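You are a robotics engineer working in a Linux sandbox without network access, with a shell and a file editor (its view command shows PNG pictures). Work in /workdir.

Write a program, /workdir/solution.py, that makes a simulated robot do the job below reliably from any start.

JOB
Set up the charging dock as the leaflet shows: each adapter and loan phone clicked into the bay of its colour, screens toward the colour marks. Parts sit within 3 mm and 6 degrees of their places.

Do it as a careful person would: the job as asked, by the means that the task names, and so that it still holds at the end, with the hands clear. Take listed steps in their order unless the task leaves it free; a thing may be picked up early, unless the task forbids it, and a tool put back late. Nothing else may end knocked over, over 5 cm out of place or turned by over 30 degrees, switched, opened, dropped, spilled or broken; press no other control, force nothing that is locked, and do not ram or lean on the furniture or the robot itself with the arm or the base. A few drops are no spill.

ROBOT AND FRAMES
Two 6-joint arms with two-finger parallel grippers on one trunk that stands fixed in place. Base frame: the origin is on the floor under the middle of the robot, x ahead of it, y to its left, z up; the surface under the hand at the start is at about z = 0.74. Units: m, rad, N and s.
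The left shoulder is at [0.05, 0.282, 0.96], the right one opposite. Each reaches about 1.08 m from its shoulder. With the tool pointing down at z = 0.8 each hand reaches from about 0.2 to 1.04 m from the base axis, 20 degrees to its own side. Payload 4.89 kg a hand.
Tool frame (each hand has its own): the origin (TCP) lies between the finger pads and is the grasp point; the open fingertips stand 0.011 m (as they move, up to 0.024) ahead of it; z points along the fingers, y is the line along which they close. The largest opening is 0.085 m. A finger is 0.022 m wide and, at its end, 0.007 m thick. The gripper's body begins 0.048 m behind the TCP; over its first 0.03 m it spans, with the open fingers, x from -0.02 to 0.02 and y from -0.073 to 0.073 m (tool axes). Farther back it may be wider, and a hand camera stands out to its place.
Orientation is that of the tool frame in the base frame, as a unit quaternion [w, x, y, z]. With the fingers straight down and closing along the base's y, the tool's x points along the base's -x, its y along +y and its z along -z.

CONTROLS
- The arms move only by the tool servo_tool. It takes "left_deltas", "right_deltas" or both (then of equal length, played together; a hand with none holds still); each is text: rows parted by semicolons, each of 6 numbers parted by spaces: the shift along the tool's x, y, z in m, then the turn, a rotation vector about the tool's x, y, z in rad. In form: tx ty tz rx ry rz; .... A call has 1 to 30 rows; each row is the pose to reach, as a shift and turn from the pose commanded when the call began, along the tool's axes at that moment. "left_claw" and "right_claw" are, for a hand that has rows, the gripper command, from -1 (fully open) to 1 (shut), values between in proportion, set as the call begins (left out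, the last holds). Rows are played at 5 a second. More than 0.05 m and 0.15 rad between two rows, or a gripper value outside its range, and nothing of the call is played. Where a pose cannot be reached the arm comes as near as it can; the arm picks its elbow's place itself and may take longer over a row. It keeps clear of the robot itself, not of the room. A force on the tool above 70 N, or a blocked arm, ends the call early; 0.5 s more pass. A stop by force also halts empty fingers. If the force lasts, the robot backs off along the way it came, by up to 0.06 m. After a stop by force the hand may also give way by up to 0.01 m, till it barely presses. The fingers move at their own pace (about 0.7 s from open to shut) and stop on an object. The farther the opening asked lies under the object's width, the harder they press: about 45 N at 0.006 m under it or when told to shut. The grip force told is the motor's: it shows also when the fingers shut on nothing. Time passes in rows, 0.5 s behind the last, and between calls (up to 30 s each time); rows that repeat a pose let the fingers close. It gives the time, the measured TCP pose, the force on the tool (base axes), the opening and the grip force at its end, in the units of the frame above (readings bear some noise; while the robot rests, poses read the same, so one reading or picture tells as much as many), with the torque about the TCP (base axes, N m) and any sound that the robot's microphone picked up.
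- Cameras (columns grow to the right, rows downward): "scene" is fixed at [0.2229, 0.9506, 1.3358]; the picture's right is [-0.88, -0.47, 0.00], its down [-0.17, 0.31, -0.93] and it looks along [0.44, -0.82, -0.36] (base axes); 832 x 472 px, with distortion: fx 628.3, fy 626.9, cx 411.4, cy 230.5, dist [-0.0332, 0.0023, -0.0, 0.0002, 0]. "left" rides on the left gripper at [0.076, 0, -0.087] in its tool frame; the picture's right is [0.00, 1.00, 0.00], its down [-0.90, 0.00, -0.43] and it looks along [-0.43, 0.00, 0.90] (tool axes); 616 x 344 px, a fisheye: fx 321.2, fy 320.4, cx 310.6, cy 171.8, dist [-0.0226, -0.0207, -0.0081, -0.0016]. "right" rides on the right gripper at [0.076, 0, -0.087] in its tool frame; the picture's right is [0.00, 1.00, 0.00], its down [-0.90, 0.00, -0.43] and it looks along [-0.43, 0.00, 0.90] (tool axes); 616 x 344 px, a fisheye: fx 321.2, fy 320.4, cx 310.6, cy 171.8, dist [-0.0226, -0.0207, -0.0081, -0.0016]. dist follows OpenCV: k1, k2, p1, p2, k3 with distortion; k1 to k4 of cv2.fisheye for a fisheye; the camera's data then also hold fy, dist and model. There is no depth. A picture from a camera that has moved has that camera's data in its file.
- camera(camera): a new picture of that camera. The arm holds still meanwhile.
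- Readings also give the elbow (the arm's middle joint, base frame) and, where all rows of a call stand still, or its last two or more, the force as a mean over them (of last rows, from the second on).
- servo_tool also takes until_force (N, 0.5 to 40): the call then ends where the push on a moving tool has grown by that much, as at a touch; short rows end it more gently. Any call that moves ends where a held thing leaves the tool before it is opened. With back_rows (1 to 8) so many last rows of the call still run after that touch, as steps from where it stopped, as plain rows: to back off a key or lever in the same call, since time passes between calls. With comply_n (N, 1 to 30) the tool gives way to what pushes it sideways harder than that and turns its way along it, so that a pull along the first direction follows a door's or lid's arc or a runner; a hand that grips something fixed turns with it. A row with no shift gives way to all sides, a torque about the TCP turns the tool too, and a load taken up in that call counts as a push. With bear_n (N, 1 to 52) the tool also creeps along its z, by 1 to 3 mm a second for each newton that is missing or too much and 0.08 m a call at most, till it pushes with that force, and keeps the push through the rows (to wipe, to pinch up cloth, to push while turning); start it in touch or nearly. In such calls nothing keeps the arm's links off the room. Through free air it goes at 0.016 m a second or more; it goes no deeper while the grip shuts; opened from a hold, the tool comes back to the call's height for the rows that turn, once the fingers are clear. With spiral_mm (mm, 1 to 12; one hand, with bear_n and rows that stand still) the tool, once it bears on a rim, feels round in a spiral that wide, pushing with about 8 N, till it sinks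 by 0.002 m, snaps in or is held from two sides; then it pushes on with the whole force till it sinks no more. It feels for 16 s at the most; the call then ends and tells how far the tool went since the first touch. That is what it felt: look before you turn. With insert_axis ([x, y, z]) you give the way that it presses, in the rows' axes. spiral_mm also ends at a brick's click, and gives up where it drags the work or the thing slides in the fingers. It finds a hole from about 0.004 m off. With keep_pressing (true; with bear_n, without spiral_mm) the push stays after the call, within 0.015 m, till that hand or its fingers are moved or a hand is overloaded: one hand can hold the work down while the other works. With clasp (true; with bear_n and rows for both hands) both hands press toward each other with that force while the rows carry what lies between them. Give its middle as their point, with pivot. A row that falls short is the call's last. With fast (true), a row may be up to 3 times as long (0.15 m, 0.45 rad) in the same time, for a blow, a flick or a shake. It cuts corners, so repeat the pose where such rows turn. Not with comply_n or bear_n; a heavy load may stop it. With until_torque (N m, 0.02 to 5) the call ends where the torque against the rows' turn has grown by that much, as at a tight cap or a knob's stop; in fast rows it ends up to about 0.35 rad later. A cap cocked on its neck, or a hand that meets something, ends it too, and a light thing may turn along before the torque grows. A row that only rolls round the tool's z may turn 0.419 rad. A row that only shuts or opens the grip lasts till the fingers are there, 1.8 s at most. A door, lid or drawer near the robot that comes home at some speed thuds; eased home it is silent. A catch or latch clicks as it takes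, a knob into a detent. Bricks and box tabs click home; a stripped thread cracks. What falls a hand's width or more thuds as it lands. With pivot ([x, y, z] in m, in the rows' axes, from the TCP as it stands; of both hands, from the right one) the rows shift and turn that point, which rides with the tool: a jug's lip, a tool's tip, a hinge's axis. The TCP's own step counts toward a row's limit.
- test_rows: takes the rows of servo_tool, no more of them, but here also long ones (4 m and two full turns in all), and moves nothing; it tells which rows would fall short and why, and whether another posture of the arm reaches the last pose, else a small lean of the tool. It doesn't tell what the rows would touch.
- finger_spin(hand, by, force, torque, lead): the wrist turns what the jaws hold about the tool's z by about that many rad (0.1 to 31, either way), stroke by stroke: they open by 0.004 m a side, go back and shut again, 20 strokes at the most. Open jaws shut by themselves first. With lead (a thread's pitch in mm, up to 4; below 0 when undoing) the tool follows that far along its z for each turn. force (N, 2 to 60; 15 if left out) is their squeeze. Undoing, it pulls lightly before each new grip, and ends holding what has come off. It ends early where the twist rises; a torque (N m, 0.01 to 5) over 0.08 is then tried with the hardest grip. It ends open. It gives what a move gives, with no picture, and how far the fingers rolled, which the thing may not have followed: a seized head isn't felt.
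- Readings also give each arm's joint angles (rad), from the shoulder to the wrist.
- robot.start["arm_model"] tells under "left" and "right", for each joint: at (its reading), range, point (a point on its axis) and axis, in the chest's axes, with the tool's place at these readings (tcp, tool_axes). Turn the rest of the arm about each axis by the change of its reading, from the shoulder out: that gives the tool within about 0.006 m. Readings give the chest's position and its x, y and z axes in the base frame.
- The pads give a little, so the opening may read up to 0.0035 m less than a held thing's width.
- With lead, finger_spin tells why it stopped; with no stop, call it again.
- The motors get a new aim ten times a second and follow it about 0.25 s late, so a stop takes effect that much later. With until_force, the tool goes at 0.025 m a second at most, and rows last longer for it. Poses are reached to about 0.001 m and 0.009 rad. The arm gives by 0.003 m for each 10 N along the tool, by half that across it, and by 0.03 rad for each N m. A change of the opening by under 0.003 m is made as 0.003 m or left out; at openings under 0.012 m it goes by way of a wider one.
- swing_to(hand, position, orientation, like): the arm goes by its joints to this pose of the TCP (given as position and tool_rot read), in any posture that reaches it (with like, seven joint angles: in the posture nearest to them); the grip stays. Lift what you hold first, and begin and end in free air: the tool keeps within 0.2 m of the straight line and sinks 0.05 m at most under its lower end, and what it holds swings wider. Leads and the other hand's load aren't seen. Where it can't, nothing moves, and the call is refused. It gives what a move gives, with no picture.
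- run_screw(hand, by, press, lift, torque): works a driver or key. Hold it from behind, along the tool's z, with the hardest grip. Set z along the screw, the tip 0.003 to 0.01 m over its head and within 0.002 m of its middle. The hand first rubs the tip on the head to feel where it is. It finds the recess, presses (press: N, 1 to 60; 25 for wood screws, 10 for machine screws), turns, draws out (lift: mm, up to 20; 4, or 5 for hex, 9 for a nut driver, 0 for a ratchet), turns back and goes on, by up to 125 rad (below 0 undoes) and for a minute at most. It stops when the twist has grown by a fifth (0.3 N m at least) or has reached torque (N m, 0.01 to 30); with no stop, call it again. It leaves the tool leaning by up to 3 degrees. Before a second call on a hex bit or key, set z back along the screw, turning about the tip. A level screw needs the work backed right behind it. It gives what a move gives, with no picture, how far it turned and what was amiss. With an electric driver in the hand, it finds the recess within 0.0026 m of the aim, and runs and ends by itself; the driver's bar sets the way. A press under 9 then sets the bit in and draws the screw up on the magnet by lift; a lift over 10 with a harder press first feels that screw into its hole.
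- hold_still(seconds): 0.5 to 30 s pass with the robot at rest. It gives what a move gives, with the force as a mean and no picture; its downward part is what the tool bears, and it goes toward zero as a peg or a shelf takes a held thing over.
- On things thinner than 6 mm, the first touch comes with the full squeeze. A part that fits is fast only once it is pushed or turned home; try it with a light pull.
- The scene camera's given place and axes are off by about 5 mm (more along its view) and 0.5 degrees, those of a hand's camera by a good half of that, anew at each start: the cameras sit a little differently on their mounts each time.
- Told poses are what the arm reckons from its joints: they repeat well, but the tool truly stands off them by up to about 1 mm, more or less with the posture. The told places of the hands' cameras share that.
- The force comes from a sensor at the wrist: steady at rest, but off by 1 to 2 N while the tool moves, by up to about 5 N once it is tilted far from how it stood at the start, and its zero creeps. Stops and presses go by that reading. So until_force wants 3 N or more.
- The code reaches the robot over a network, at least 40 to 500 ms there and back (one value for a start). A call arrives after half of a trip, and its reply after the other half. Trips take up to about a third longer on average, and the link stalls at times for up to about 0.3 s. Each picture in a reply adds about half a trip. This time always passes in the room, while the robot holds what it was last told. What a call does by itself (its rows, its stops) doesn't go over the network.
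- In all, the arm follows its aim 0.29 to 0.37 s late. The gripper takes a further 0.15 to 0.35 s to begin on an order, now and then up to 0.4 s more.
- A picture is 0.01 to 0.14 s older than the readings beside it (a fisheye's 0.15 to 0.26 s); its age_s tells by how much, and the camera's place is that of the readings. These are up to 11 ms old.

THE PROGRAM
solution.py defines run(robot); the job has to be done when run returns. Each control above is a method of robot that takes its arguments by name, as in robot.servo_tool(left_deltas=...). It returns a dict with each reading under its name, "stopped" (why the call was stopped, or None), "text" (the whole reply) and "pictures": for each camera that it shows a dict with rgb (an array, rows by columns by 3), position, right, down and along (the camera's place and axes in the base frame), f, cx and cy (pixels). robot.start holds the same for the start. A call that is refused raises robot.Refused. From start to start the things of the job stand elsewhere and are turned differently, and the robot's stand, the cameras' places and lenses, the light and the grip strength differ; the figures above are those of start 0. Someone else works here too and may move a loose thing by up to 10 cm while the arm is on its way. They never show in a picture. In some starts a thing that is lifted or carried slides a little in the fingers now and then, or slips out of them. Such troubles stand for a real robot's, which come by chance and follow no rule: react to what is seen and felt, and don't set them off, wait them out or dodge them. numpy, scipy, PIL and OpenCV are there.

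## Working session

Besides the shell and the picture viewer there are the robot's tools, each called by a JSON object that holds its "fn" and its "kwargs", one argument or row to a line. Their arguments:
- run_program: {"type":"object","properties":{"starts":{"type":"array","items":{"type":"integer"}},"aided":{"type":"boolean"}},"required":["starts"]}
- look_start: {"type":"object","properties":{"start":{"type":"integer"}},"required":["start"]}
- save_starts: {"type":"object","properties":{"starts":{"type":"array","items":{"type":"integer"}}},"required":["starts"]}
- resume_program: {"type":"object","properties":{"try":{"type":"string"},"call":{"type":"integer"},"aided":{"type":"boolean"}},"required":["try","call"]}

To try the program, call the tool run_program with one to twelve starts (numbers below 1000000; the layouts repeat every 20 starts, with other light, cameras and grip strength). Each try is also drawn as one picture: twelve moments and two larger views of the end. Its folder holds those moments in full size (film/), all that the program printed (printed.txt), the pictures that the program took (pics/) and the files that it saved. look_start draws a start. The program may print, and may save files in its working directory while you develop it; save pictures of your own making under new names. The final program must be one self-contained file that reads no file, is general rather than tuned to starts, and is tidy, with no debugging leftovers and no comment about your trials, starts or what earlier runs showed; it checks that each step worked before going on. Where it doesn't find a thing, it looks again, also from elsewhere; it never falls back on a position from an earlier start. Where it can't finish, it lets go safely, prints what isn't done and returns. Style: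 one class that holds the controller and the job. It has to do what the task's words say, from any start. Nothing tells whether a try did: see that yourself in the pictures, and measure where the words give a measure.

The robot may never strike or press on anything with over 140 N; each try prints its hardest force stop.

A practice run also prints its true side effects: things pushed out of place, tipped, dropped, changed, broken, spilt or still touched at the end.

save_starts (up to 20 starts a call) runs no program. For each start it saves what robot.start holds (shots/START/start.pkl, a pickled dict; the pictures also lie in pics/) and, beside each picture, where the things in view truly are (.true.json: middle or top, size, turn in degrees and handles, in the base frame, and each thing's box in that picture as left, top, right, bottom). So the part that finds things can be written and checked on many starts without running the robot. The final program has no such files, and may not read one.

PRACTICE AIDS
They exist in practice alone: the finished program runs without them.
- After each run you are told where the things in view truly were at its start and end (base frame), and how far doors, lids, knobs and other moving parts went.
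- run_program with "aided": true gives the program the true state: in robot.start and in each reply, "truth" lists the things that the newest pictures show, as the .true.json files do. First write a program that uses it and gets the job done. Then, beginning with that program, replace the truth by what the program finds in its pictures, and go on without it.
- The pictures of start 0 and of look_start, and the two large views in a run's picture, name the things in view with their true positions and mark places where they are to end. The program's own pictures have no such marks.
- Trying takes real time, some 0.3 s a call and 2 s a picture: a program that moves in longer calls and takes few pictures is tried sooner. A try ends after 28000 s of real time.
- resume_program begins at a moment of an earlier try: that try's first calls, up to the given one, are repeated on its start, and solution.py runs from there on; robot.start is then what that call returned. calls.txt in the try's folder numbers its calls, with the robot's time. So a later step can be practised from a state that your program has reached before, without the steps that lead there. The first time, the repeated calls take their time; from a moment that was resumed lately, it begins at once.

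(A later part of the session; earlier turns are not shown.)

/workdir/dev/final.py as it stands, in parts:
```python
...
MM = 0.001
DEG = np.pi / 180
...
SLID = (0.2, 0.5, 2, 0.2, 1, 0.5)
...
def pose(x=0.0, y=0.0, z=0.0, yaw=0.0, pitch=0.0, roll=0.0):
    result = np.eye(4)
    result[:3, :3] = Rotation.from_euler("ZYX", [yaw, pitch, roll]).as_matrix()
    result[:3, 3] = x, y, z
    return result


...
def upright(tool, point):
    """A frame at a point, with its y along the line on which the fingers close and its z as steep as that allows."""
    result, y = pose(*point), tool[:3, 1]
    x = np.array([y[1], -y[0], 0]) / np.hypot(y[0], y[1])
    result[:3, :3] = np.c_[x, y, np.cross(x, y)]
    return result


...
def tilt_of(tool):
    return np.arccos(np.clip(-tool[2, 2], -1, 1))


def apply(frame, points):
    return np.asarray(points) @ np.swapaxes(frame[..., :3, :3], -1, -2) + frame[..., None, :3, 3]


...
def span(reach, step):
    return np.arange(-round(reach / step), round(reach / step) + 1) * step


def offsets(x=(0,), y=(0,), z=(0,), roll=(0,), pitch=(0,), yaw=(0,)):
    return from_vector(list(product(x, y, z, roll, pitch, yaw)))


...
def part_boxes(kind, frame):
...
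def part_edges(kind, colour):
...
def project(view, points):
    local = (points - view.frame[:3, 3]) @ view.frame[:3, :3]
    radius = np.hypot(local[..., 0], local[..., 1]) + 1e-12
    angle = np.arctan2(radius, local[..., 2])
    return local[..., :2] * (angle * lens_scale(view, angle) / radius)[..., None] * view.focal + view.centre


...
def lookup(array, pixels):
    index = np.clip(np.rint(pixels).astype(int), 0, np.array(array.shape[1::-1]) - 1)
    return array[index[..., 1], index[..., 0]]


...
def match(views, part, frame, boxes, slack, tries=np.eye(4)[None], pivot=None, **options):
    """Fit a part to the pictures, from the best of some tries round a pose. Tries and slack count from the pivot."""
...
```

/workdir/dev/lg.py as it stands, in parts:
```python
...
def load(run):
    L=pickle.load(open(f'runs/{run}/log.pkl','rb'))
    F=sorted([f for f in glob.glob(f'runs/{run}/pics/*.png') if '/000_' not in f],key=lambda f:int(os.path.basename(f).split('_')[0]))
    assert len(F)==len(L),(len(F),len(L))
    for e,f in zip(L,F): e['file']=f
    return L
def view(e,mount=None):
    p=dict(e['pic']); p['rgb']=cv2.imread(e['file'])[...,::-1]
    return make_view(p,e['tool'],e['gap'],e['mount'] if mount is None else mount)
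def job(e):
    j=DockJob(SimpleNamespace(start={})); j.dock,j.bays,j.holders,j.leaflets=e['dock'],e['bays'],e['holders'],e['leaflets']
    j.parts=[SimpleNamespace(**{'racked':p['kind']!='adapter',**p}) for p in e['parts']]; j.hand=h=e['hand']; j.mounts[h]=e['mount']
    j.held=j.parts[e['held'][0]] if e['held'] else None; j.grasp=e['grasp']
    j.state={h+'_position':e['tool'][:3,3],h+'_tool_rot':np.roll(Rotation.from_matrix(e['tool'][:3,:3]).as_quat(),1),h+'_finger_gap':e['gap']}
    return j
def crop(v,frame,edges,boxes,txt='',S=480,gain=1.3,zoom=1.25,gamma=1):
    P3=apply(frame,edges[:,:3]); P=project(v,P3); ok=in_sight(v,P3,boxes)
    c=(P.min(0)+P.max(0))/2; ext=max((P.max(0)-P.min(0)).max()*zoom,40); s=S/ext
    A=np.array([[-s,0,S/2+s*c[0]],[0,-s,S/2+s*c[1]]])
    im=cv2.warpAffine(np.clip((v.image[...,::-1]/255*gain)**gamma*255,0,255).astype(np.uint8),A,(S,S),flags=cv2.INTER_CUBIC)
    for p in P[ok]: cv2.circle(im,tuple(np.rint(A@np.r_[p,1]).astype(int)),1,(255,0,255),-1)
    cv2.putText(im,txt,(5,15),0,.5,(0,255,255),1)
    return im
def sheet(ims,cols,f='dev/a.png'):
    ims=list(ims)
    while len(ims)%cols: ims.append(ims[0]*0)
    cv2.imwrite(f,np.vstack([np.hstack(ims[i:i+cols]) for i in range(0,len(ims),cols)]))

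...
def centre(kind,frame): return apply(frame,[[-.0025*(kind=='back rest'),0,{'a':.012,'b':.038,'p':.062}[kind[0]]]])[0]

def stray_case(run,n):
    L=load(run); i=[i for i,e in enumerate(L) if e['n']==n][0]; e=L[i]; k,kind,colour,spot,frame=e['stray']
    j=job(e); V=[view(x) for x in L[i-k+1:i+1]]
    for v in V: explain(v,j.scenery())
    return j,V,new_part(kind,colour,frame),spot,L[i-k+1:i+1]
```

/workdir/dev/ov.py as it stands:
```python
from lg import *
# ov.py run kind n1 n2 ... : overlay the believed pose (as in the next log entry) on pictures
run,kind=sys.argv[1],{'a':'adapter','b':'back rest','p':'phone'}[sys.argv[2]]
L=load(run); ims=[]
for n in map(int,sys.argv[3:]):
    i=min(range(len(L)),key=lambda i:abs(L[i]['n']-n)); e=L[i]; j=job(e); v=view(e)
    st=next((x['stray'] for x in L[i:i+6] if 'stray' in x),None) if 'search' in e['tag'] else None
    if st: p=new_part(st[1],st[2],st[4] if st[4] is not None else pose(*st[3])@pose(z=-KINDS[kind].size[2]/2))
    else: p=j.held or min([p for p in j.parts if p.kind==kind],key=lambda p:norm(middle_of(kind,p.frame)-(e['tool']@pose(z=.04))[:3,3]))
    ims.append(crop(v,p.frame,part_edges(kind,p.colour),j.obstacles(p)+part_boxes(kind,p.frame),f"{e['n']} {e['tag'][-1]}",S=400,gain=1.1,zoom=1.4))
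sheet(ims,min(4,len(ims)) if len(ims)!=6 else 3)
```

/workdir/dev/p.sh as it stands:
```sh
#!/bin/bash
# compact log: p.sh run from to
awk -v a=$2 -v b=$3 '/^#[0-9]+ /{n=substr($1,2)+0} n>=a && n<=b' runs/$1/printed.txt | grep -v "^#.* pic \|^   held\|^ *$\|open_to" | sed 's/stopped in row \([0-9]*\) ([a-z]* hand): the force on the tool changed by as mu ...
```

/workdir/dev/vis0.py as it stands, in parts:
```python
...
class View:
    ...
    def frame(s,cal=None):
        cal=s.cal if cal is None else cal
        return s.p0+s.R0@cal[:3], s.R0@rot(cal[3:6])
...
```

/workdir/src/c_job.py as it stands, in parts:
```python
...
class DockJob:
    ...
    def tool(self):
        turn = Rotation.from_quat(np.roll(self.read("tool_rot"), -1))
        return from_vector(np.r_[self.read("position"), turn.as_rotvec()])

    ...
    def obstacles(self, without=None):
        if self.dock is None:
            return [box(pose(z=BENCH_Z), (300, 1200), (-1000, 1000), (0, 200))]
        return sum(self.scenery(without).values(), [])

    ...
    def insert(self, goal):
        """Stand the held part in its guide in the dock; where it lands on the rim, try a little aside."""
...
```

View /workdir/dev/a.png

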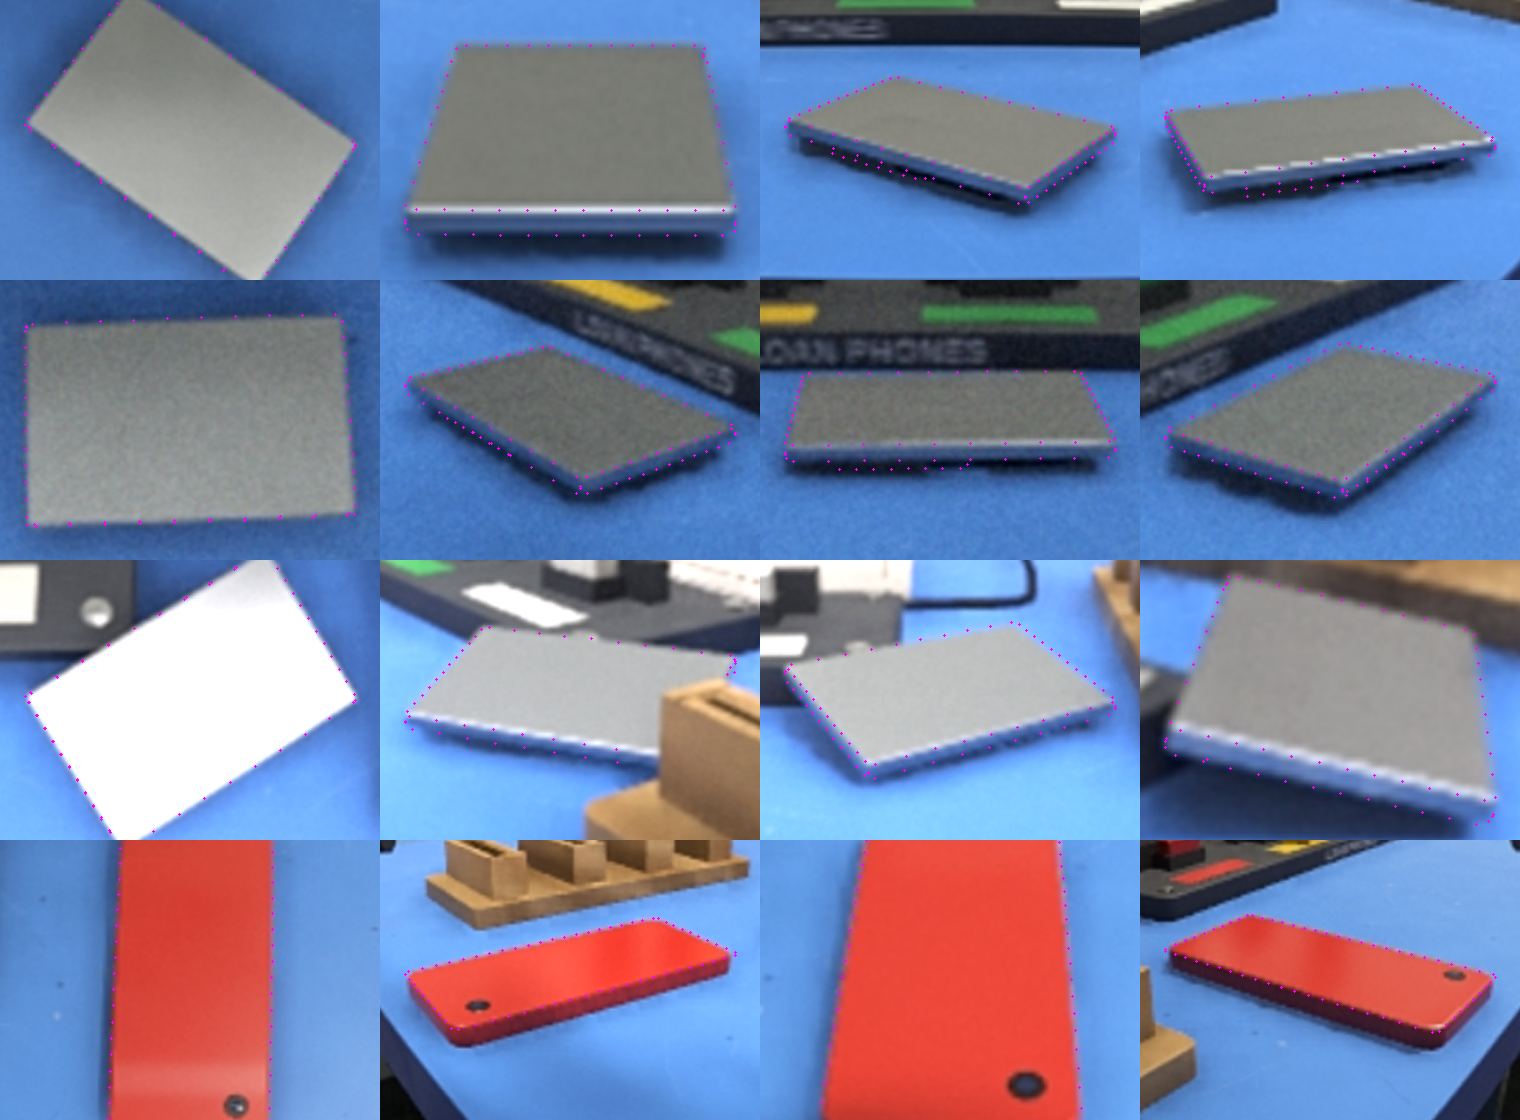

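```bash
cd /workdir && cat > dev/t16.py <<'P'
from lg import *
j,V,p,spot,es=stray_case('016_start13',921)
for v in V[:3]:
    g=np.array(list(product([4.5],np.arange(-26,26,.5),np.arange(90,121,.5))))*MM; b=lookup(v.image,project(v,apply(p.frame,g)))[:,0]; d=b<.55*np.median(b); print(g[d].mean(0)/MM,np.sqrt(d.sum()*.25/np.pi))
ims=[]
for run,n in (('016_start1',240),('016_start13',226),('016_start6',266),('016_start11',193)):
    j,V,p,spot,es=stray_case(run,n)
    F=p.frame if p.frame is not None else pose(*spot)@pose(z=-.012)
    for v in V:
        ims.append(crop(v,F,part_edges(p.kind,p.colour),j.obstacles()+part_boxes(p.kind,F),run,S=260,gain=1.1,zoom=1.8))
sheet(ims,6)
P
python dev/t16.py; dev/p.sh 016_start11 837 875; echo; dev/p.sh 016_start10 98 107;  echo; dev/p.sh 016_start11 500 515
```

```text
[nan nan nan] 0.0
[nan nan nan] 0.0
[nan nan nan] 0.0
   STRAY yellow phone views 6 spot [-50. 212.  27.] q 0.81 ([0.787, 0.117, 0.778], 60.0, 90) x [-0.01 -0.02 -1.  ] z [-0.87  0.49  0.01] TRUE [ 0.9  0.2 -0.2] 90/90
== PLAN yellow phone left w 58 gap 70 area 70 cost 5.75 tilts 30 60  1.3s
#839 travel l  [0.7784, 0.1219, 0.8418] [-1.1, 0.3, 0.9] 0.07   
   see_part yellow phone [ 0.  -0.1  0.1  0.  -0.  -0. ] q 0.84 TRUE [ 1.   0.1 -0.2] 90/90
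#841 pick l  [0.7784, 0.1231, 0.8324] [-1.0, -0.1, 1.0] 0.07   
#842 pick l {'uf': 5} [0.7776, 0.122, 0.7966] [-0.9, -0.1, 1.0] 0.07   
   see_part yellow phone [-0.  -0.  -0.2  0.2  0.  -0. ] q 0.94 TRUE [ 0.6 -0.  -0.2] 90/90
#844 pick l {'left_claw': 1.0} [0.7776, 0.122, 0.7969] [-1.0, -0.3, 0.9] 0.0581   
#845 pick l {'uf': 15} [0.7785, 0.1228, 0.8419] [-0.8, 0.2, -0.9] 0.0581   TRUE [-0.  -0.5 -0.2] 90/90
   see_held yellow phone [ 0.   0.5  0.1 -0.  -0.   0. ] [0.73 0.9 ]
#847 travel l  [0.7691, 0.1244, 0.9082] [-1.0, -0.1, -1.2] 0.0581   TRUE [0.7 0.3 0.5] 90/90
#848 travel l  [0.792, -0.0019, 1.1319] [-1.7, 1.2, 0.9] 0.0581   TRUE [ 3.8 -0.2 -1.5] 24/25
#849 travel l  [0.777, -0.0294, 1.1942] [-2.4, 1.9, 1.1] 0.0581   TRUE [ 4.3 -1.1 -1.1] 4/0
#850 travel l  [0.8252, -0.0559, 0.8685] [-2.4, 1.6, 2.3] 0.0581   TRUE [ 4.1 -0.6 -1.5] 4/0
   see_held yellow phone [10.  -0.4 -2.6 -0.1 -8.7 -0.1] [0.45 0.65]
   see_dock [-0.6  0.2 -0.3  0.   0.   0.1] 1.00
#852 insert l {'uf': 6} [0.8465, -0.0574, 0.8615] [-2.9, 1.1, 0.9] 0.0581   TRUE [3.4 0.1 1.6] 5/0
   see_held yellow phone [-0.   0.  -0.  -0.1  0.   0. ] [0.72 0.72]
   see_dock [-0.8  0.3 -0.3  0.  -0.   0.1] 1.00
#854 insert l {'uf': 6} [0.8462, -0.0565, 0.8581] [-2.3, 1.0, 1.7] 0.0581   TRUE [3.8 0.1 1.2] 5/0
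#855 insert l {'uf': 7} [0.8457, -0.0568, 0.8552] [-2.0, 0.7, 3.6] 0.0581 STOP7  TRUE [4.2 0.4 0.9] 5/0
#856 insert l  [0.8459, -0.0565, 0.8672] [-1.8, 1.2, 0.6] 0.0581   TRUE [4.  0.1 1. ] 5/0
   see_held yellow phone [ 0.2  0.1  0.  -0.1 -0.   0. ] [0.72 0.7 ]
   see_dock [-0.6  0.2 -0.1  0.  -0.   0. ] 1.00
#858 insert l {'uf': 6} [0.8452, -0.0569, 0.8618] [-1.8, 0.8, 1.9] 0.0581   TRUE [ 3.5 -0.6  1.4] 5/0
   see_held yellow phone [-0.1 -0.  -0.  -0.1  0.  -0. ] [0.72 0.78]
   see_dock [-0.7  0.2 -0.2  0.   0.   0.1] 1.00
#860 insert l {'uf': 6} [0.8446, -0.0572, 0.8582] [-2.4, 1.0, 1.1] 0.0581   TRUE [ 3.3 -0.5  1.1] 5/0
#861 insert l {'uf': 7} [0.8443, -0.0568, 0.8488] [-2.0, 0.8, 3.5] 0.0581 STOP12TRUE [ 3.5 -0.9  1.4] 5/0
#863 release l  [0.8457, -0.0573, 0.8937] [-2.3, 1.0, 2.0] 0.0664   
#864 travel l  [0.8437, -0.0559, 0.9344] [-1.8, 1.4, 1.7] 0.0664   
#865 travel l  [0.8618, -0.0572, 0.9424] [-1.4, -0.4, 0.6] 0.0664   
   see_part yellow phone [ 3.1 -0.3  0.  -0.   0.   0.5] q 0.46 TRUE [-2.1 -0.1  0.4] 5/0
#868 finish l  [0.8641, -0.0571, 0.9342] [-1.6, 0.3, 1.0] 0.0152   
#869 finish l {'uf': 6} [0.8642, -0.057, 0.9223] [-1.8, 0.2, 1.8] 0.0152 STOP7  
#870 press l {'bear_n': 28} [0.8653, -0.0577, 0.9216] [-0.6, 2.0, 28.2] 0.0152   
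#871 press l {'bear_n': 38} [0.8655, -0.0572, 0.9214] [0.4, 1.8, 37.9] 0.0152   
#872 finish l  [0.8656, -0.0572, 0.9412] [-1.6, 0.1, 0.5] 0.0152   
#873 travel l  [0.4206, 0.3801, 1.0602] [-0.3, -0.5, -0.4] 0.0152   
The dock is set up.
END 1835.2 wall 1271 cpu 126 {}

   see_held white adapter [-0.1 -0.7  0.   0.  -0.   0.1] [0.75 0.85]
#99 travel r  [0.8093, -0.2317, 0.8164] [0.2, 0.3, 0.1] 0.026   TRUE [-1.7 -0.2  0.7] 1/1
   see_held white adapter [-0.2 -0.2  0.   0.  -0.   0. ] [0.95 0.9 ]
   see_dock [ 1.  -0.4  0.4 -0.  -0.   0.1] 1.00
#101 insert r {'uf': 6} [0.8085, -0.2331, 0.7991] [0.1, -0.1, 0.0] 0.026   TRUE [-2.1 -0.8  0.1] 0/0
   see_held white adapter [-0.1  0.1 -0.   0.  -0.  -0. ] [0.86 0.89]
   see_dock [ 1.2 -0.5  0.5 -0.  -0.   0. ] 1.00
#103 insert r {'uf': 6} [0.8088, -0.2325, 0.795] [0.4, 0.4, -0.4] 0.026   TRUE [-1.4 -0.3  0.2] 0/0
#104 insert r {'uf': 12} [0.8099, -0.2325, 0.7872] [0.8, 0.0, 0.3] 0.026 STOP11TRUE [-1.5 -0.3 -0. ] 0/0
#106 release r  [0.8096, -0.2322, 0.8324] [0.3, 0.7, -0.5] 0.0348   
   LOSE white adapter is out of reach in its bay q 1.00 TRUE [-1.5 -1.8 12. ] 0/0
Setback: the white adapter is out of reach in its bay.

#500 travel r  [0.8772, -0.0567, 0.8774] [-0.9, 0.5, -0.2] 0.0601   
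#501 pick r  [0.877, -0.0565, 0.868] [-1.6, 0.2, 0.0] 0.0601   
#502 pick r {'uf': 5} [0.8778, -0.0564, 0.8334] [-0.8, 0.3, -0.1] 0.0601   
#503 pick r {'right_claw': 1.0} [0.8778, -0.0564, 0.8337] [-0.9, 0.4, 0.3] 0.048   
#504 pick r {'uf': 15} [0.8776, -0.0566, 0.878] [-1.0, -0.2, -0.5] 0.048   TRUE [-5.3  0.6  0.9] 172/1
   see_held back rest [  8.4   0.  -15.2  -0.   -8.5   0. ] [0.04 0.22]
#506 travel r  [0.8666, -0.0589, 0.9253] [-1.3, -0.4, -1.0] 0.048   TRUE [-2.2 -0.  16.5] 172/9
#507 travel r  [0.7978, -0.0633, 0.8741] [-0.4, 0.0, 0.0] 0.048   TRUE [ 3.3  1.8 16.5] 165/5
#508 travel r  [0.7724, -0.0646, 0.8603] [-0.6, -0.2, -0.8] 0.048   TRUE [ 5.2  0.5 16.1] 163/0
   see_held back rest [-3.8 -0.1 -9.6 -0.   3.  -0. ] [0.21 0.39]
Setback: there is no free way for the right hand.
#510 travel r  [0.8477, -0.0607, 0.9295] [-1.3, 0.0, -0.4] 0.048   TRUE [-2.3  1.8 26. ] 169/4
#511 travel r  [0.8633, -0.0597, 0.95] [-1.4, 0.4, -1.1] 0.048   TRUE [-4.6 -0.6 25.4] 167/1
#512 travel r  [0.875, -0.0566, 0.9041] [-1.1, -0.4, -0.2] 0.048   TRUE [-4.7 -0.3 26.3] 166/1
   see_held back rest [ 0.5 -0.3  0.  -0.  -0.  -0. ] [0.38 0.39]
#514 set_down r {'uf': 5} [0.8751, -0.0564, 0.8638] [-0.9, -0.3, 0.0] 0.048   TRUE [-4.3  0.3 25.6] 166/1
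#515 set_down r {'uf': 3} [0.8763, -0.0566, 0.8528] [-1.2, -0.9, 0.0] 0.048   TRUE [-4.  -0.3 25.6] 167/1/workdir/dev/t16.py:4: RuntimeWarning: Mean of empty slice.
  g=np.array(list(product([4.5],np.arange(-26,26,.5),np.arange(90,121,.5))))*MM; b=lookup(v.image,project(v,apply(p.frame,g)))[:,0]; d=b<.55*np.median(b); print(g[d].mean(0)/MM,np.sqrt(d.sum()*.25/np.pi))
numpy/_core/_methods.py:136: RuntimeWarning: invalid value encountered in divide
  ret = um.true_divide(
```

View /workdir/dev/a.png

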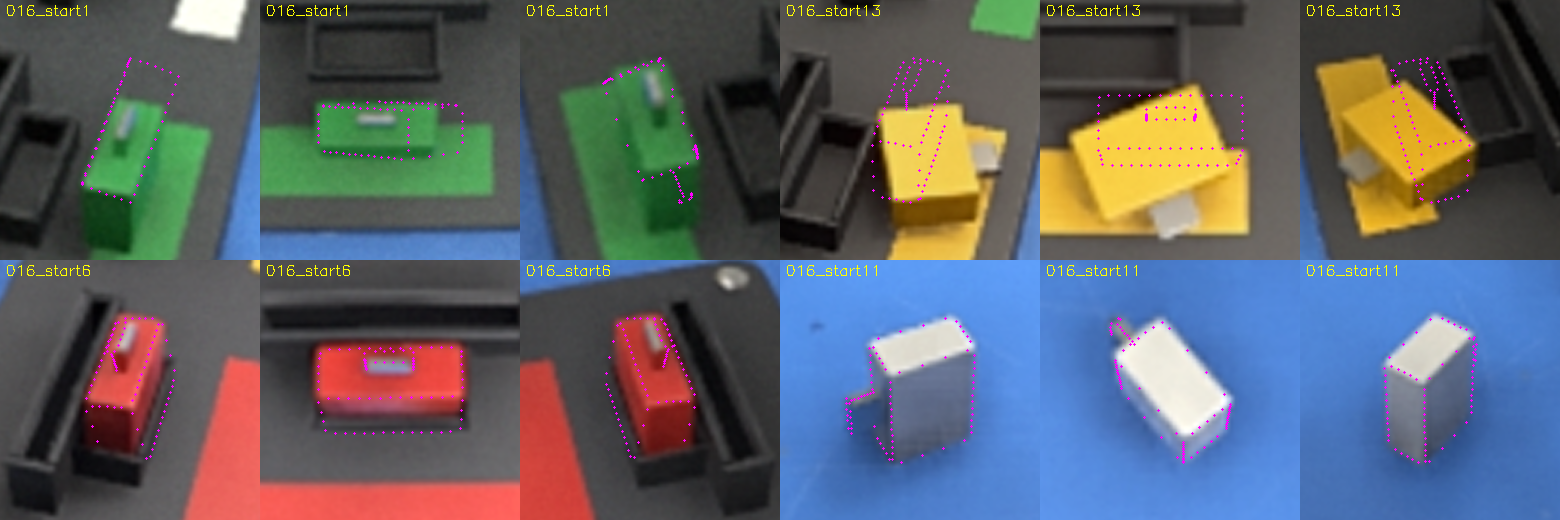

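```bash
cd /workdir && python dev/ov.py 016_start11 p 843 851 853 866; python - <<'P'
import sys; sys.path.insert(0,'dev')
from lg import *
j,V,p,spot,es=stray_case('016_start13',880)
for v in V[:3]:
    g=np.array(list(product([4.5],np.arange(-26,26,.5),np.arange(90,121,.5))))*MM; b=lookup(v.image,project(v,apply(p.frame,g)))[:,0]; d=b<.55*np.median(b); print(g[d].mean(0)/MM,np.sqrt(d.sum()*.25/np.pi))
P
dev/p.sh 016_start13 921 1000 | grep -v "see_dock\|'uf': 6\|travel" | cut -c1-130 | head -50
```

```text
[  4.5  -18.67 109.84] 2.763953195770684
[  4.5  -16.66 109.25] 3.5458765494951643
[  4.5  -16.33 109.97] 3.898627587405086
   STRAY red phone views 6 spot [-86. 196.  -9.] q 0.87 ([0.625, 0.248, 0.744], -91.0, 90) x [0. 0. 1.] z [ 1.   -0.03 -0.  ] TRUE
== PLAN red phone left w 58 gap 70 area 70 cost 5.44 tilts 30 60 VIA [  25. -132.   17.   -0.    0.  180.] 1.0s
   see_part red phone [-0.  -0.1  1.4  0.1  0.  -0. ] q 0.92 TRUE [-1.7  0.6  0.6] 90/90
#926 pick l  [0.637, 0.2464, 0.7974] [0.4, 0.7, -0.3] 0.0704   
#927 pick l {'uf': 5} [0.6362, 0.2471, 0.7617] [0.6, 0.6, 0.1] 0.0704   
   see_part red phone [-0.  -0.   0.2 -0.1  0.   0. ] q 0.86 TRUE [-1.8  0.7  0.6] 90/90
#929 pick l {'left_claw': 1.0} [0.6363, 0.2472, 0.7621] [0.0, 0.5, 0.9] 0.0579   
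#930 pick l {'uf': 15} [0.6359, 0.2475, 0.8071] [0.4, 0.4, -1.8] 0.0579   TRUE [-2.4  0.3  0.6] 90/90
   see_held red phone [-0.   0.2 -0.2  0.1 -0.  -0. ] [0.78 0.89]
   see_held red phone [-0.3  0.2  0.   0.   0.  -0. ] [0.76 0.72]
   see_held red phone [-0.9 -0.4 -2.1  0.   0.8  0.1] [0.76 0.93]
#939 insert l {'uf': 7} [0.7438, -0.0826, 0.8516] [0.0, -1.6, -0.5] 0.0579 STOP6  TRUE [-0.9  0.5  0.3] 180/0
#940 insert l  [0.7443, -0.0825, 0.8634] [-0.4, -1.0, -3.0] 0.0579   TRUE [-1.3  0.3  0.6] 179/0
   see_held red phone [-0.2  0.2  0.   0.   0.  -0. ] [0.87 0.89]
   see_held red phone [-0.   0.1 -0.   0.  -0.  -0. ] [0.91 0.91]
#945 insert l {'uf': 7} [0.7429, -0.0827, 0.8518] [-0.1, -1.5, -1.1] 0.0579 STOP6  TRUE [-1.2  0.8  0.1] 179/1
#946 insert l  [0.7437, -0.0832, 0.8638] [-0.1, -1.2, -3.3] 0.0579   TRUE [-0.9  0.2  0.3] 179/0
   see_held red phone [-0.2 -0.3  0.  -0.   0.   0.1] [0.96 0.91]
   see_held red phone [-0.1  0.3 -0.   0.  -0.  -0.1] [0.89 0.87]
#951 insert l {'uf': 7} [0.7451, -0.0826, 0.852] [0.3, -1.5, -0.5] 0.0579 STOP6  TRUE [-1.7  0.7 -0. ] 180/0
#952 insert l  [0.7452, -0.0827, 0.8636] [-0.5, -1.1, -2.8] 0.0579   TRUE [-1.7  0.8  0.4] 180/0
   see_held red phone [-0.  -0.1 -0.  -0.  -0.   0. ] [0.89 0.89]
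   see_held red phone [ 0.   0.2 -0.   0.  -0.  -0. ] [0.85 0.91]
#957 insert l {'uf': 7} [0.7435, -0.0811, 0.8519] [0.1, -1.1, -1.1] 0.0579 STOP6  TRUE [-1.1  0.3 -0. ] 180/0
#958 insert l  [0.7438, -0.0812, 0.8638] [0.0, -1.6, -2.9] 0.0579   TRUE [-1.4  0.4  0.2] 179/0
   see_held red phone [-0.2 -0.3  0.  -0.   0.   0.1] [0.96 0.91]
   see_held red phone [ 0.1  0.2 -0.   0.  -0.  -0. ] [0.8  0.91]
#963 insert l {'uf': 7} [0.7438, -0.0845, 0.8518] [0.2, -1.1, -0.7] 0.0579 STOP6  TRUE [-1.5  0.6  0.1] 180/0
#964 insert l  [0.7437, -0.0845, 0.8633] [-0.1, -1.3, -3.2] 0.0579   TRUE [-1.4  0.6 -0.3] 180/0
   see_held red phone [-0.1 -0.3  0.  -0.   0.   0.1] [0.91 0.91]
   see_held red phone [ 0.2  0.3 -0.   0.  -0.  -0.1] [0.93 0.93]
#969 insert l {'uf': 7} [0.7415, -0.082, 0.8455] [0.0, -1.1, -0.7] 0.0579 STOP10TRUE [-1.1  0.1  0.5] 180/0
#971 release l  [0.7413, -0.0821, 0.8904] [-0.1, -1.1, -1.9] 0.0666  ['heard: thud'] 
== PLAN red phone left w 58 gap 70 area 241 cost 0.97 tilts 0 0  0.0s
#977 pick l  [0.7648, -0.0827, 0.9229] [0.2, 0.9, -0.3] 0.0704   
#978 pick l {'uf': 5} [0.7648, -0.0826, 0.8876] [0.6, 0.4, -0.5] 0.0704   
#979 pick l {'left_claw': 1.0} [0.7648, -0.0825, 0.8877] [0.4, 0.5, -0.5] 0.0   
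   LOSE red phone was missed by the fingers q 1.00 TRUE [ 0.1 88.8  0.5] 0/0
Setback: the red phone was missed by the fingers.
#981 release l  [0.7651, -0.0825, 0.9326] [0.5, 0.3, -1.1] 0.008   
   stock 2 1 missing ['red phone']
```

View /workdir/dev/a.png

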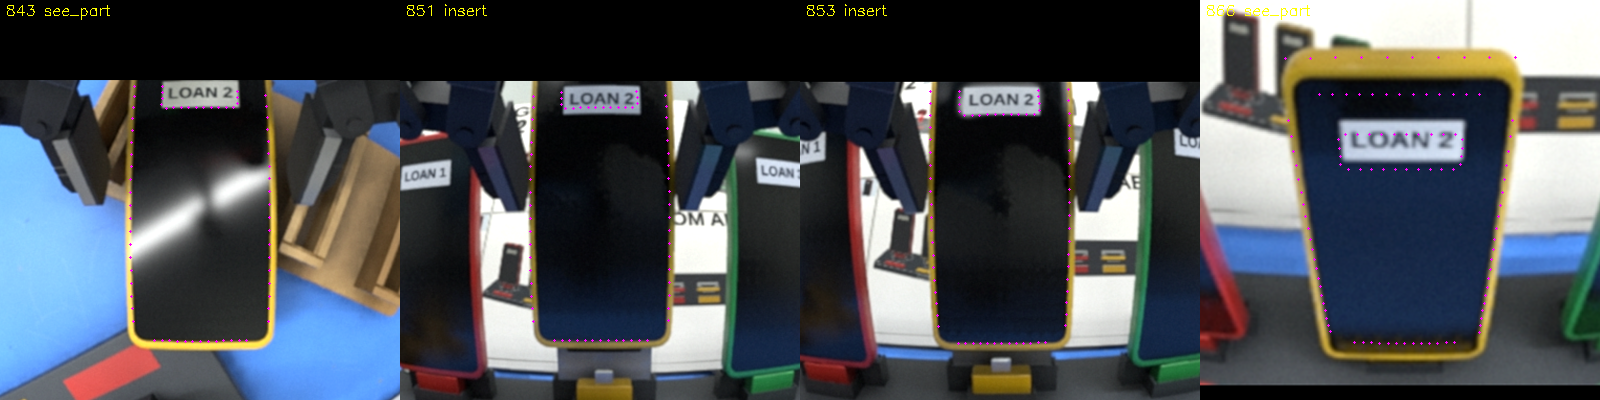

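```bash
cd /workdir && dev/p.sh 016_start11 430 438 | cut -c1-130; dev/p.sh 016_start13 881 888 | cut -c1-130; python dev/ov.py 016_start11 b 417 420 437; cp dev/a.png dev/b.png; python dev/ov.py 016_start13 p 887; python -c "
import cv2,numpy as np
cv2.imwrite('dev/a.png',np.hstack([cv2.imread('dev/b.png'),cv2.imread('dev/a.png')]))"
```

```text
#430 set_down r {'uf': 3} [0.7388, -0.1004, 0.7675] [-1.2, -0.1, 0.8] 0.048 STOP8TRUE [1.5 0.3 0.6] 90/90
#432 release r  [0.7384, -0.1004, 0.8126] [-0.9, 0.1, -0.1] 0.0561   
#433 travel r  [0.7222, -0.1402, 1.0515] [-0.5, -0.5, -0.4] 0.0561   
== PLAN back rest right w 48 gap 60 area 50 cost 5.63 tilts 30 60 VIA [ 38.  44.   0.   0.   0. 180.] 1.3s
#436 travel r  [0.7295, -0.1065, 0.8109] [-1.6, 0.0, 1.0] 0.0601   
   LOSE back rest is not where it was q 0.08 TRUE [19.6 85.4  0.5] 90/90
Setback: the back rest is not where it was.
#882 travel l  [0.6262, 0.246, 0.8675] [-0.3, -1.0, -1.7] 0.0704   
#883 travel l  [0.6087, 0.2475, 0.8043] [-0.2, -1.5, -0.5] 0.0704   
   see_part red phone [ 0.   0.4 -0.4  0.2 -0.   0. ] q 0.85 TRUE [-0.7  0.5  0.6] 90/90
#885 pick l  [0.6092, 0.2484, 0.7939] [-0.2, -1.7, -1.1] 0.0704   
#886 pick l {'uf': 5} [0.6096, 0.2479, 0.7599] [-0.1, -1.4, -1.2] 0.0704   
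   LOSE red phone is not where it was q 0.00 TRUE [-0.7  0.5  0.6] 90/90
Setback: the red phone is not where it was.
```

View /workdir/dev/a.png

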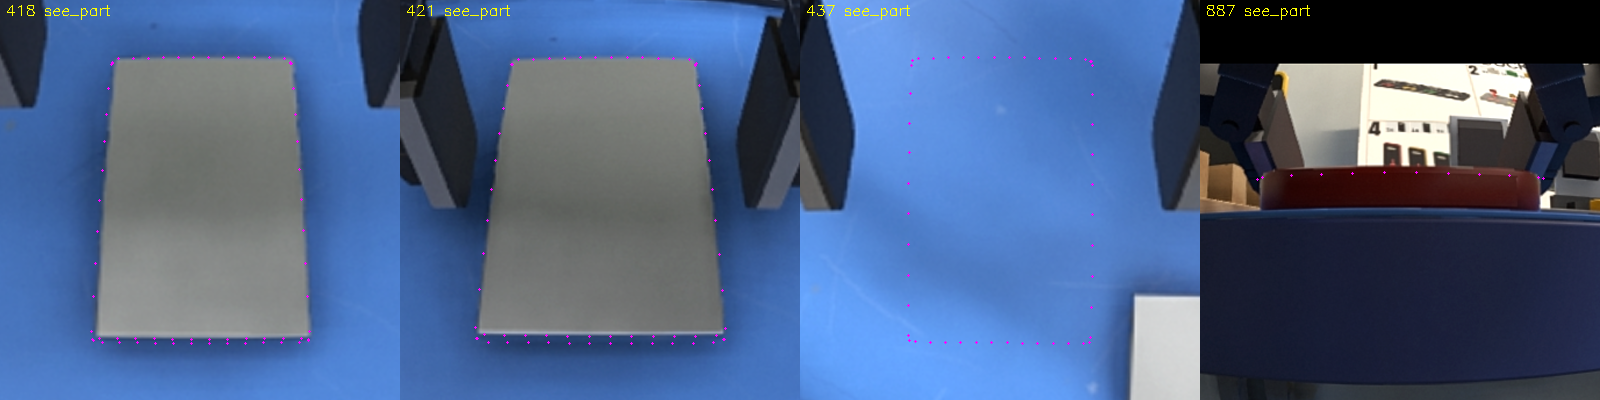

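```bash
cd /workdir && cat > dev/t17.py <<'P'
from lg import *
L=load('016_start11'); ims=[]
for n in (846,851,853,866):
    e=[e for e in L if e['n']==n][0]; j=job(e); v=view(e); p=[p for p in j.parts if p.kind=='phone' and p.colour=='yellow'][0]
    t=min([x for x in e['truth'] if 'phone'==x['name'][-5:]],key=lambda x:norm(x['centre']-centre('phone',p.frame))); print(n,{k:t[k] for k in t if k!='box'},centre('phone',p.frame)*1000)
    piv=upright(j.tool,centre('phone',p.frame)); R=[]
    for x,a in product((-4,0,4),(-8,-4,0,4,8)):
        F=piv@pose(x*MM,pitch=a*DEG)@inv(piv)@p.frame
        for k in range(3): f=match([v],p,F,j.obstacles(p),(4,1,4,.5,8,.5),pivot=piv,reaches=(9,6,3,2,1.5)); F=f.frame
        R.append(f)
    R.sort(key=lambda f:-f.quality)
    for f in R[:2]: print('  ',round(f.quality,2),centre('phone',f.frame)*1000,f.frame[:3,2]/DEG)
    ims.append(crop(v,R[0].frame,part_edges('phone','yellow'),j.obstacles(p)+part_boxes('phone',R[0].frame),str(n),S=520,gain=1.3,zoom=1.05))
sheet(ims[1:],3)
P
python dev/t17.py
```

```text
846 {'name': 'loan phone', 'centre': [0.787, 0.117, 0.823], 'size': [0.058, 0.009, 0.124], 'yaw': 60.0, 'tilt': 90, 'foot_top_z': [0.818, 0.828]} [787.04 117.45 823.17]
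   0.94 [786.58 116.89 822.83] [-49.77  28.38   0.09]
   0.94 [786.58 116.89 822.83] [-49.77  28.38   0.09]
851 {'name': 'loan phone', 'centre': [0.848, -0.056, 0.857], 'size': [0.058, 0.009, 0.124], 'yaw': -90.0, 'tilt': 4, 'foot_top_z': [0.795, 0.919]} [843.93 -55.41 858.51]
   0.88 [847.15 -56.22 856.45] [-3.56 -0.25 57.18]
   0.88 [847.15 -56.22 856.45] [-3.56 -0.25 57.18]
853 {'name': 'loan phone', 'centre': [0.867, -0.057, 0.847], 'size': [0.058, 0.009, 0.124], 'yaw': -90.0, 'tilt': 5, 'foot_top_z': [0.784, 0.909]} [863.61 -57.07 845.36]
   0.83 [866.02 -57.53 846.27] [ 5.07 -0.63 57.07]
   0.81 [866.02 -57.53 846.27] [ 5.08 -0.63 57.07]
866 {'name': 'loan phone', 'centre': [0.865, -0.057, 0.834], 'size': [0.058, 0.009, 0.124], 'yaw': -90.0, 'tilt': 5, 'foot_top_z': [0.772, 0.896]} [863.91 -56.55 833.55]
   0.76 [865.22 -56.61 832.72] [ 5.8  -0.44 57.  ]
   0.76 [865.22 -56.61 832.72] [ 5.8  -0.44 57.  ]
```

```bash
cd /workdir && cat > dev/t18.py <<'P'
from lg import *
# all slides in the logs: the truth's shift in the tool's axes between successive pictures of one carry
for run in sorted(glob.glob('runs/01[3-9]_*')):
    try: L=load(run[5:])
    except Exception: continue
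    prev=None
    for e in L:
        if not e['held'] or not e['truth']: prev=None; continue
        p=SimpleNamespace(**e['parts'][e['held'][0]]); c=centre(p.kind,p.frame)
        t=min([x for x in e['truth'] if x['name'].endswith(p.kind)],key=lambda x:norm(x['centre']-c),default=None)
        if not t or norm(t['centre']-c)>.02: prev=None; continue
        loc=apply(inv(e['tool']),[t['centre']])[0]*1000
        if prev is not None and norm(loc-prev)>2: print(run[5:],e['n'],p.kind,e['tag'][-1],'at',prev.round(),'shift',(loc-prev).round(1),'tilt',t['tilt'],'believed %.0f tool %.0f'%(np.arccos(p.frame[2,2])/DEG,tilt_of(e['tool'])/DEG))
        prev=loc
P
python dev/t18.py
```

```text
013_start9 97 adapter insert at [-7. -0. 17.] shift [0.2 0.6 3.1] tilt 0 believed 0 tool 0
013_start9 225 back rest insert at [ 9.  0. 30.] shift [ 1.  -0.6  3.6] tilt 0 believed 0 tool 19
015_start0 211 back rest insert at [ 9.  0. 31.] shift [ 0.6 -0.2  6.7] tilt 1 believed 0 tool 10
015_start0 388 phone insert at [ 9. -0. 53.] shift [0.7 0.8 5.1] tilt 0 believed 0 tool 10
016_start11 354 back rest insert at [ 8.  0. 31.] shift [0.3 0.  5.5] tilt 1 believed 0 tool 10
016_start11 357 back rest insert at [ 8.  0. 37.] shift [ 0.2 -0.4  7.2] tilt 2 believed 0 tool 9
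016_start11 489 back rest insert at [-0. -0. 25.] shift [3.2 0.6 1.3] tilt 177 believed 0 tool 57
016_start11 637 back rest insert at [ 3.  0. 19.] shift [-1.4 -0.5  2.7] tilt 3 believed 0 tool 60
016_start11 703 back rest insert at [ 1.  1. 22.] shift [-0.7 -0.7  2.6] tilt 2 believed 0 tool 59
016_start11 851 phone insert at [-0.  0. 22.] shift [-0.9 -0.5  4. ] tilt 4 believed 0 tool 60
016_start6 513 back rest insert at [ 1. -1. 32.] shift [-0.5  1.8  0.9] tilt 172 believed 0 tool 10
016_start6 707 back rest insert at [10.  0. 30.] shift [1.6 0.3 5.5] tilt 0 believed 0 tool 20
016_start6 845 phone insert at [ 7.  1. 53.] shift [0.2 0.6 3.7] tilt 0 believed 0 tool 10
016_start6 947 phone insert at [-2. -0. 21.] shift [0.5 1.8 2.8] tilt 2 believed 0 tool 60
```

```bash
cd /workdir && cat > dev/t19.py <<'P'
from lg import *
slides={('013_start9',97),('013_start9',225),('015_start0',211),('015_start0',388),('016_start11',354),('016_start11',357),('016_start11',637),('016_start11',703),('016_start11',851),('016_start6',707),('016_start6',845),('016_start6',947)}
VAR={'old':None,'A':(.2,.5,2,.2,1,.5),'B':(.6,1,3,.3,3,.5),'C':(1.5,1,3,.3,5,.5)}
S={k:[] for k in VAR}
for run in sorted(glob.glob('runs/01[56]_*'))+['runs/013_start9']:
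    L=load(run[5:])
    for i,e in enumerate(L):
        if not e['held'] or not e['truth'] or e['tag'][-1]!='insert': continue
        j=job(e); p=j.held; c=centre(p.kind,p.frame); sl=(run[5:],e['n']) in slides
        if not sl and not (p.kind=='back rest' and L[i-1]['tag'][-1]=='pick'): continue
        t=min([x for x in e['truth'] if x['name'].endswith(p.kind)],key=lambda x:norm(x['centre']-c))
        if t['tilt']>90: continue
        v=view(e); out=''
        for k,slack in VAR.items():
            if slack is None: f=match([v],p,p.frame,j.obstacles(p),SLID,offsets(z=np.arange(-16,3,.5)*MM,pitch=span(10,1)*DEG),upright(j.tool,(j.tool@pose(z=.012))[:3,3]))
            else:
                piv=j.tool@pose(z=.012)
                f=match([v],p,p.frame,j.obstacles(p),slack,offsets(z=np.arange(-2,14,.5)*MM,pitch=span(8,1)*DEG),piv,reaches=(5,3,2,1.5))
            d=(t['centre']-centre(p.kind,f.frame))*1000; a=np.arccos(f.frame[2,2])/DEG-t['tilt']; S[k].append([*d,a,f.quality,sl])
            out+=f" | {k} {d.round(1)} {a:.1f} q{f.quality:.2f}"
        if sl or tilt_of(j.tool)>.8: print(run[9:],e['n'],p.kind[0],out.replace('  ',' '))
for k in S:
    a=np.array(S[k]); print(k,[np.sqrt((a[a[:,5]==s,:5]**2).mean(0)) for s in (0,1)],abs(a[:,:4]).max(0))
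P
python dev/t19.py
```

```text
start0 211 b  | old [-1.4 0.1 -0.3] 0.0 q0.75 | A [-2.4 0.1 0.8] -0.5 q0.76 | B [-2.3 0.2 0.7] -0.4 q0.76 | C [-2.3 0.2 0.7] -0.4 q0.75
start0 388 p  | old [-0.8 0.4 -0.4] 0.3 q0.82 | A [-1.4 0.4 0.3] 0.6 q0.78 | B [-1.1 0.4 -0. ] 0.5 q0.82 | C [-1.  0.4 -0.1] 0.4 q0.82
start2 433 b  | old [-1.7 0.3 1.3] 0.5 q0.50 | A [ 0.9 0.1 -0. ] 3.8 q0.60 | B [1.4 0.1 0.4] 3.1 q0.75 | C [1.3 0.1 0.5] 2.1 q0.73
start1 414 b  | old [-2.4 0.6 -1. ] 2.3 q0.48 | A [ 0.3 1. -1.4] 5.6 q0.44 | B [-1.1 0.3 -1.2] 2.3 q0.58 | C [ 1.1 0.6 -0.3] 1.5 q0.60
start10 502 b  | old [-3.2 -1.  0.3] 0.2 q0.42 | A [-2.1 -1.1 -0.5] 1.6 q0.60 | B [-1.6 -1. -0.1] 0.8 q0.69 | C [-1.5 -1.  0.2] -0.5 q0.75
start11 354 b  | old [-0.4 0.8 0.5] -0.1 q0.78 | A [-1.1 0.7 1.3] -0.5 q0.73 | B [-1.  0.7 1.2] -0.4 q0.79 | C [-0.7 0.8 0.9] -0.3 q0.82
start11 357 b  | old [-0.1 0.1 0.6] -0.5 q0.80 | A [-1.1 0.1 1.8] -1.0 q0.81 | B [-0.9 0.1 1.5] -0.9 q0.86 | C [-0.5 0.1 1. ] -0.7 q0.81
start11 637 b  | old [ 1.7 -0.1 1.6] 6.0 q0.55 | A [ 1.2 0.3 -0.1] -2.9 q0.65 | B [ 1.2 0.3 -0. ] -2.3 q0.67 | C [1. 0.1 0.3] -0.7 q0.66
start11 703 b  | old [-0.1 0.1 -0.8] -1.3 q0.60 | A [ 2.3 -0. -1.4] 3.9 q0.52 | B [ 1.9 -0.1 -1.1] 2.4 q0.59 | C [ 1.2 -0.1 -0.5] -0.6 q0.70
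start11 851 p  | old [ 3.4 -0.3 1.8] 5.0 q0.65 | A [0.4 0.2 0.3] -1.3 q0.83 | B [0.6 0.2 0.4] -1.1 q0.84 | C [0.6 0.2 0.5] -0.8 q0.85
start13 719 b  | old [-0.9 -0.3 1.3] 3.7 q0.75 | A [-1.2 -0.4 0.5] 1.8 q0.67 | B [-0.7 -0.4 0.7] 1.4 q0.73 | C [-0.7 -0.4 0.9] 0.5 q0.71
start6 707 b  | old [0.3 0.8 0.2] 1.0 q0.71 | A [-1.8 0.8 1.6] 0.5 q0.70 | B [-1.5 0.8 1.4] 0.3 q0.67 | C [-0.8 0.8 1. ] 0.2 q0.72
start6 845 p  | old [ 0.  2.3 -0.1] 0.3 q0.81 | A [-0.3 2.3 0.3] 0.3 q0.79 | B [-0.2 2.3 0.2] 0.2 q0.81 | C [-0.2 2.3 0.2] 0.2 q0.81
start6 947 p  | old [ 2.3 1.7 -0.2] 2.0 q0.75 | A [ 1.5 1.9 -0.5] 0.4 q0.97 | B [ 1.4 1.9 -0.7] -0.2 q1.00 | C [ 1.3 1.9 -0.8] -0.6 q1.00
start9 97 a  | old [ 1. -0.2 -0.3] 0.4 q0.93 | A [ 1. -0.2 -0.2] 0.4 q0.93 | B [ 1. -0.2 -0.2] 0.5 q0.93 | C [ 0.9 -0.2 -0.1] 0.5 q0.94
start9 225 b  | old [ 0.7 -1.1 0.3] 0.7 q0.76 | A [-0.3 -1.2 1. ] 1.3 q0.81 | B [-0.3 -1.2 1. ] 1.3 q0.80 | C [-0.2 -1.2 0.9] 1.3 q0.81
old [array([1.14, 0.79, 0.94, 0.87, 0.74]), array([1.44, 0.98, 0.8 , 2.39, 0.75])] [3.42 2.32 1.83 5.95]
A [array([0.96, 0.79, 0.91, 1.32, 0.74]), array([1.41, 0.99, 1.  , 1.59, 0.78])] [2.44 2.31 1.8  5.64]
B [array([1.  , 0.77, 0.97, 0.83, 0.76]), array([1.26, 1.  , 0.86, 1.14, 0.8 ])] [2.35 2.31 1.9  3.14]
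C [array([1.09, 0.77, 1.11, 0.6 , 0.76]), array([1.05, 1.  , 0.68, 0.63, 0.81])] [2.29 2.31 2.1  2.14]
```

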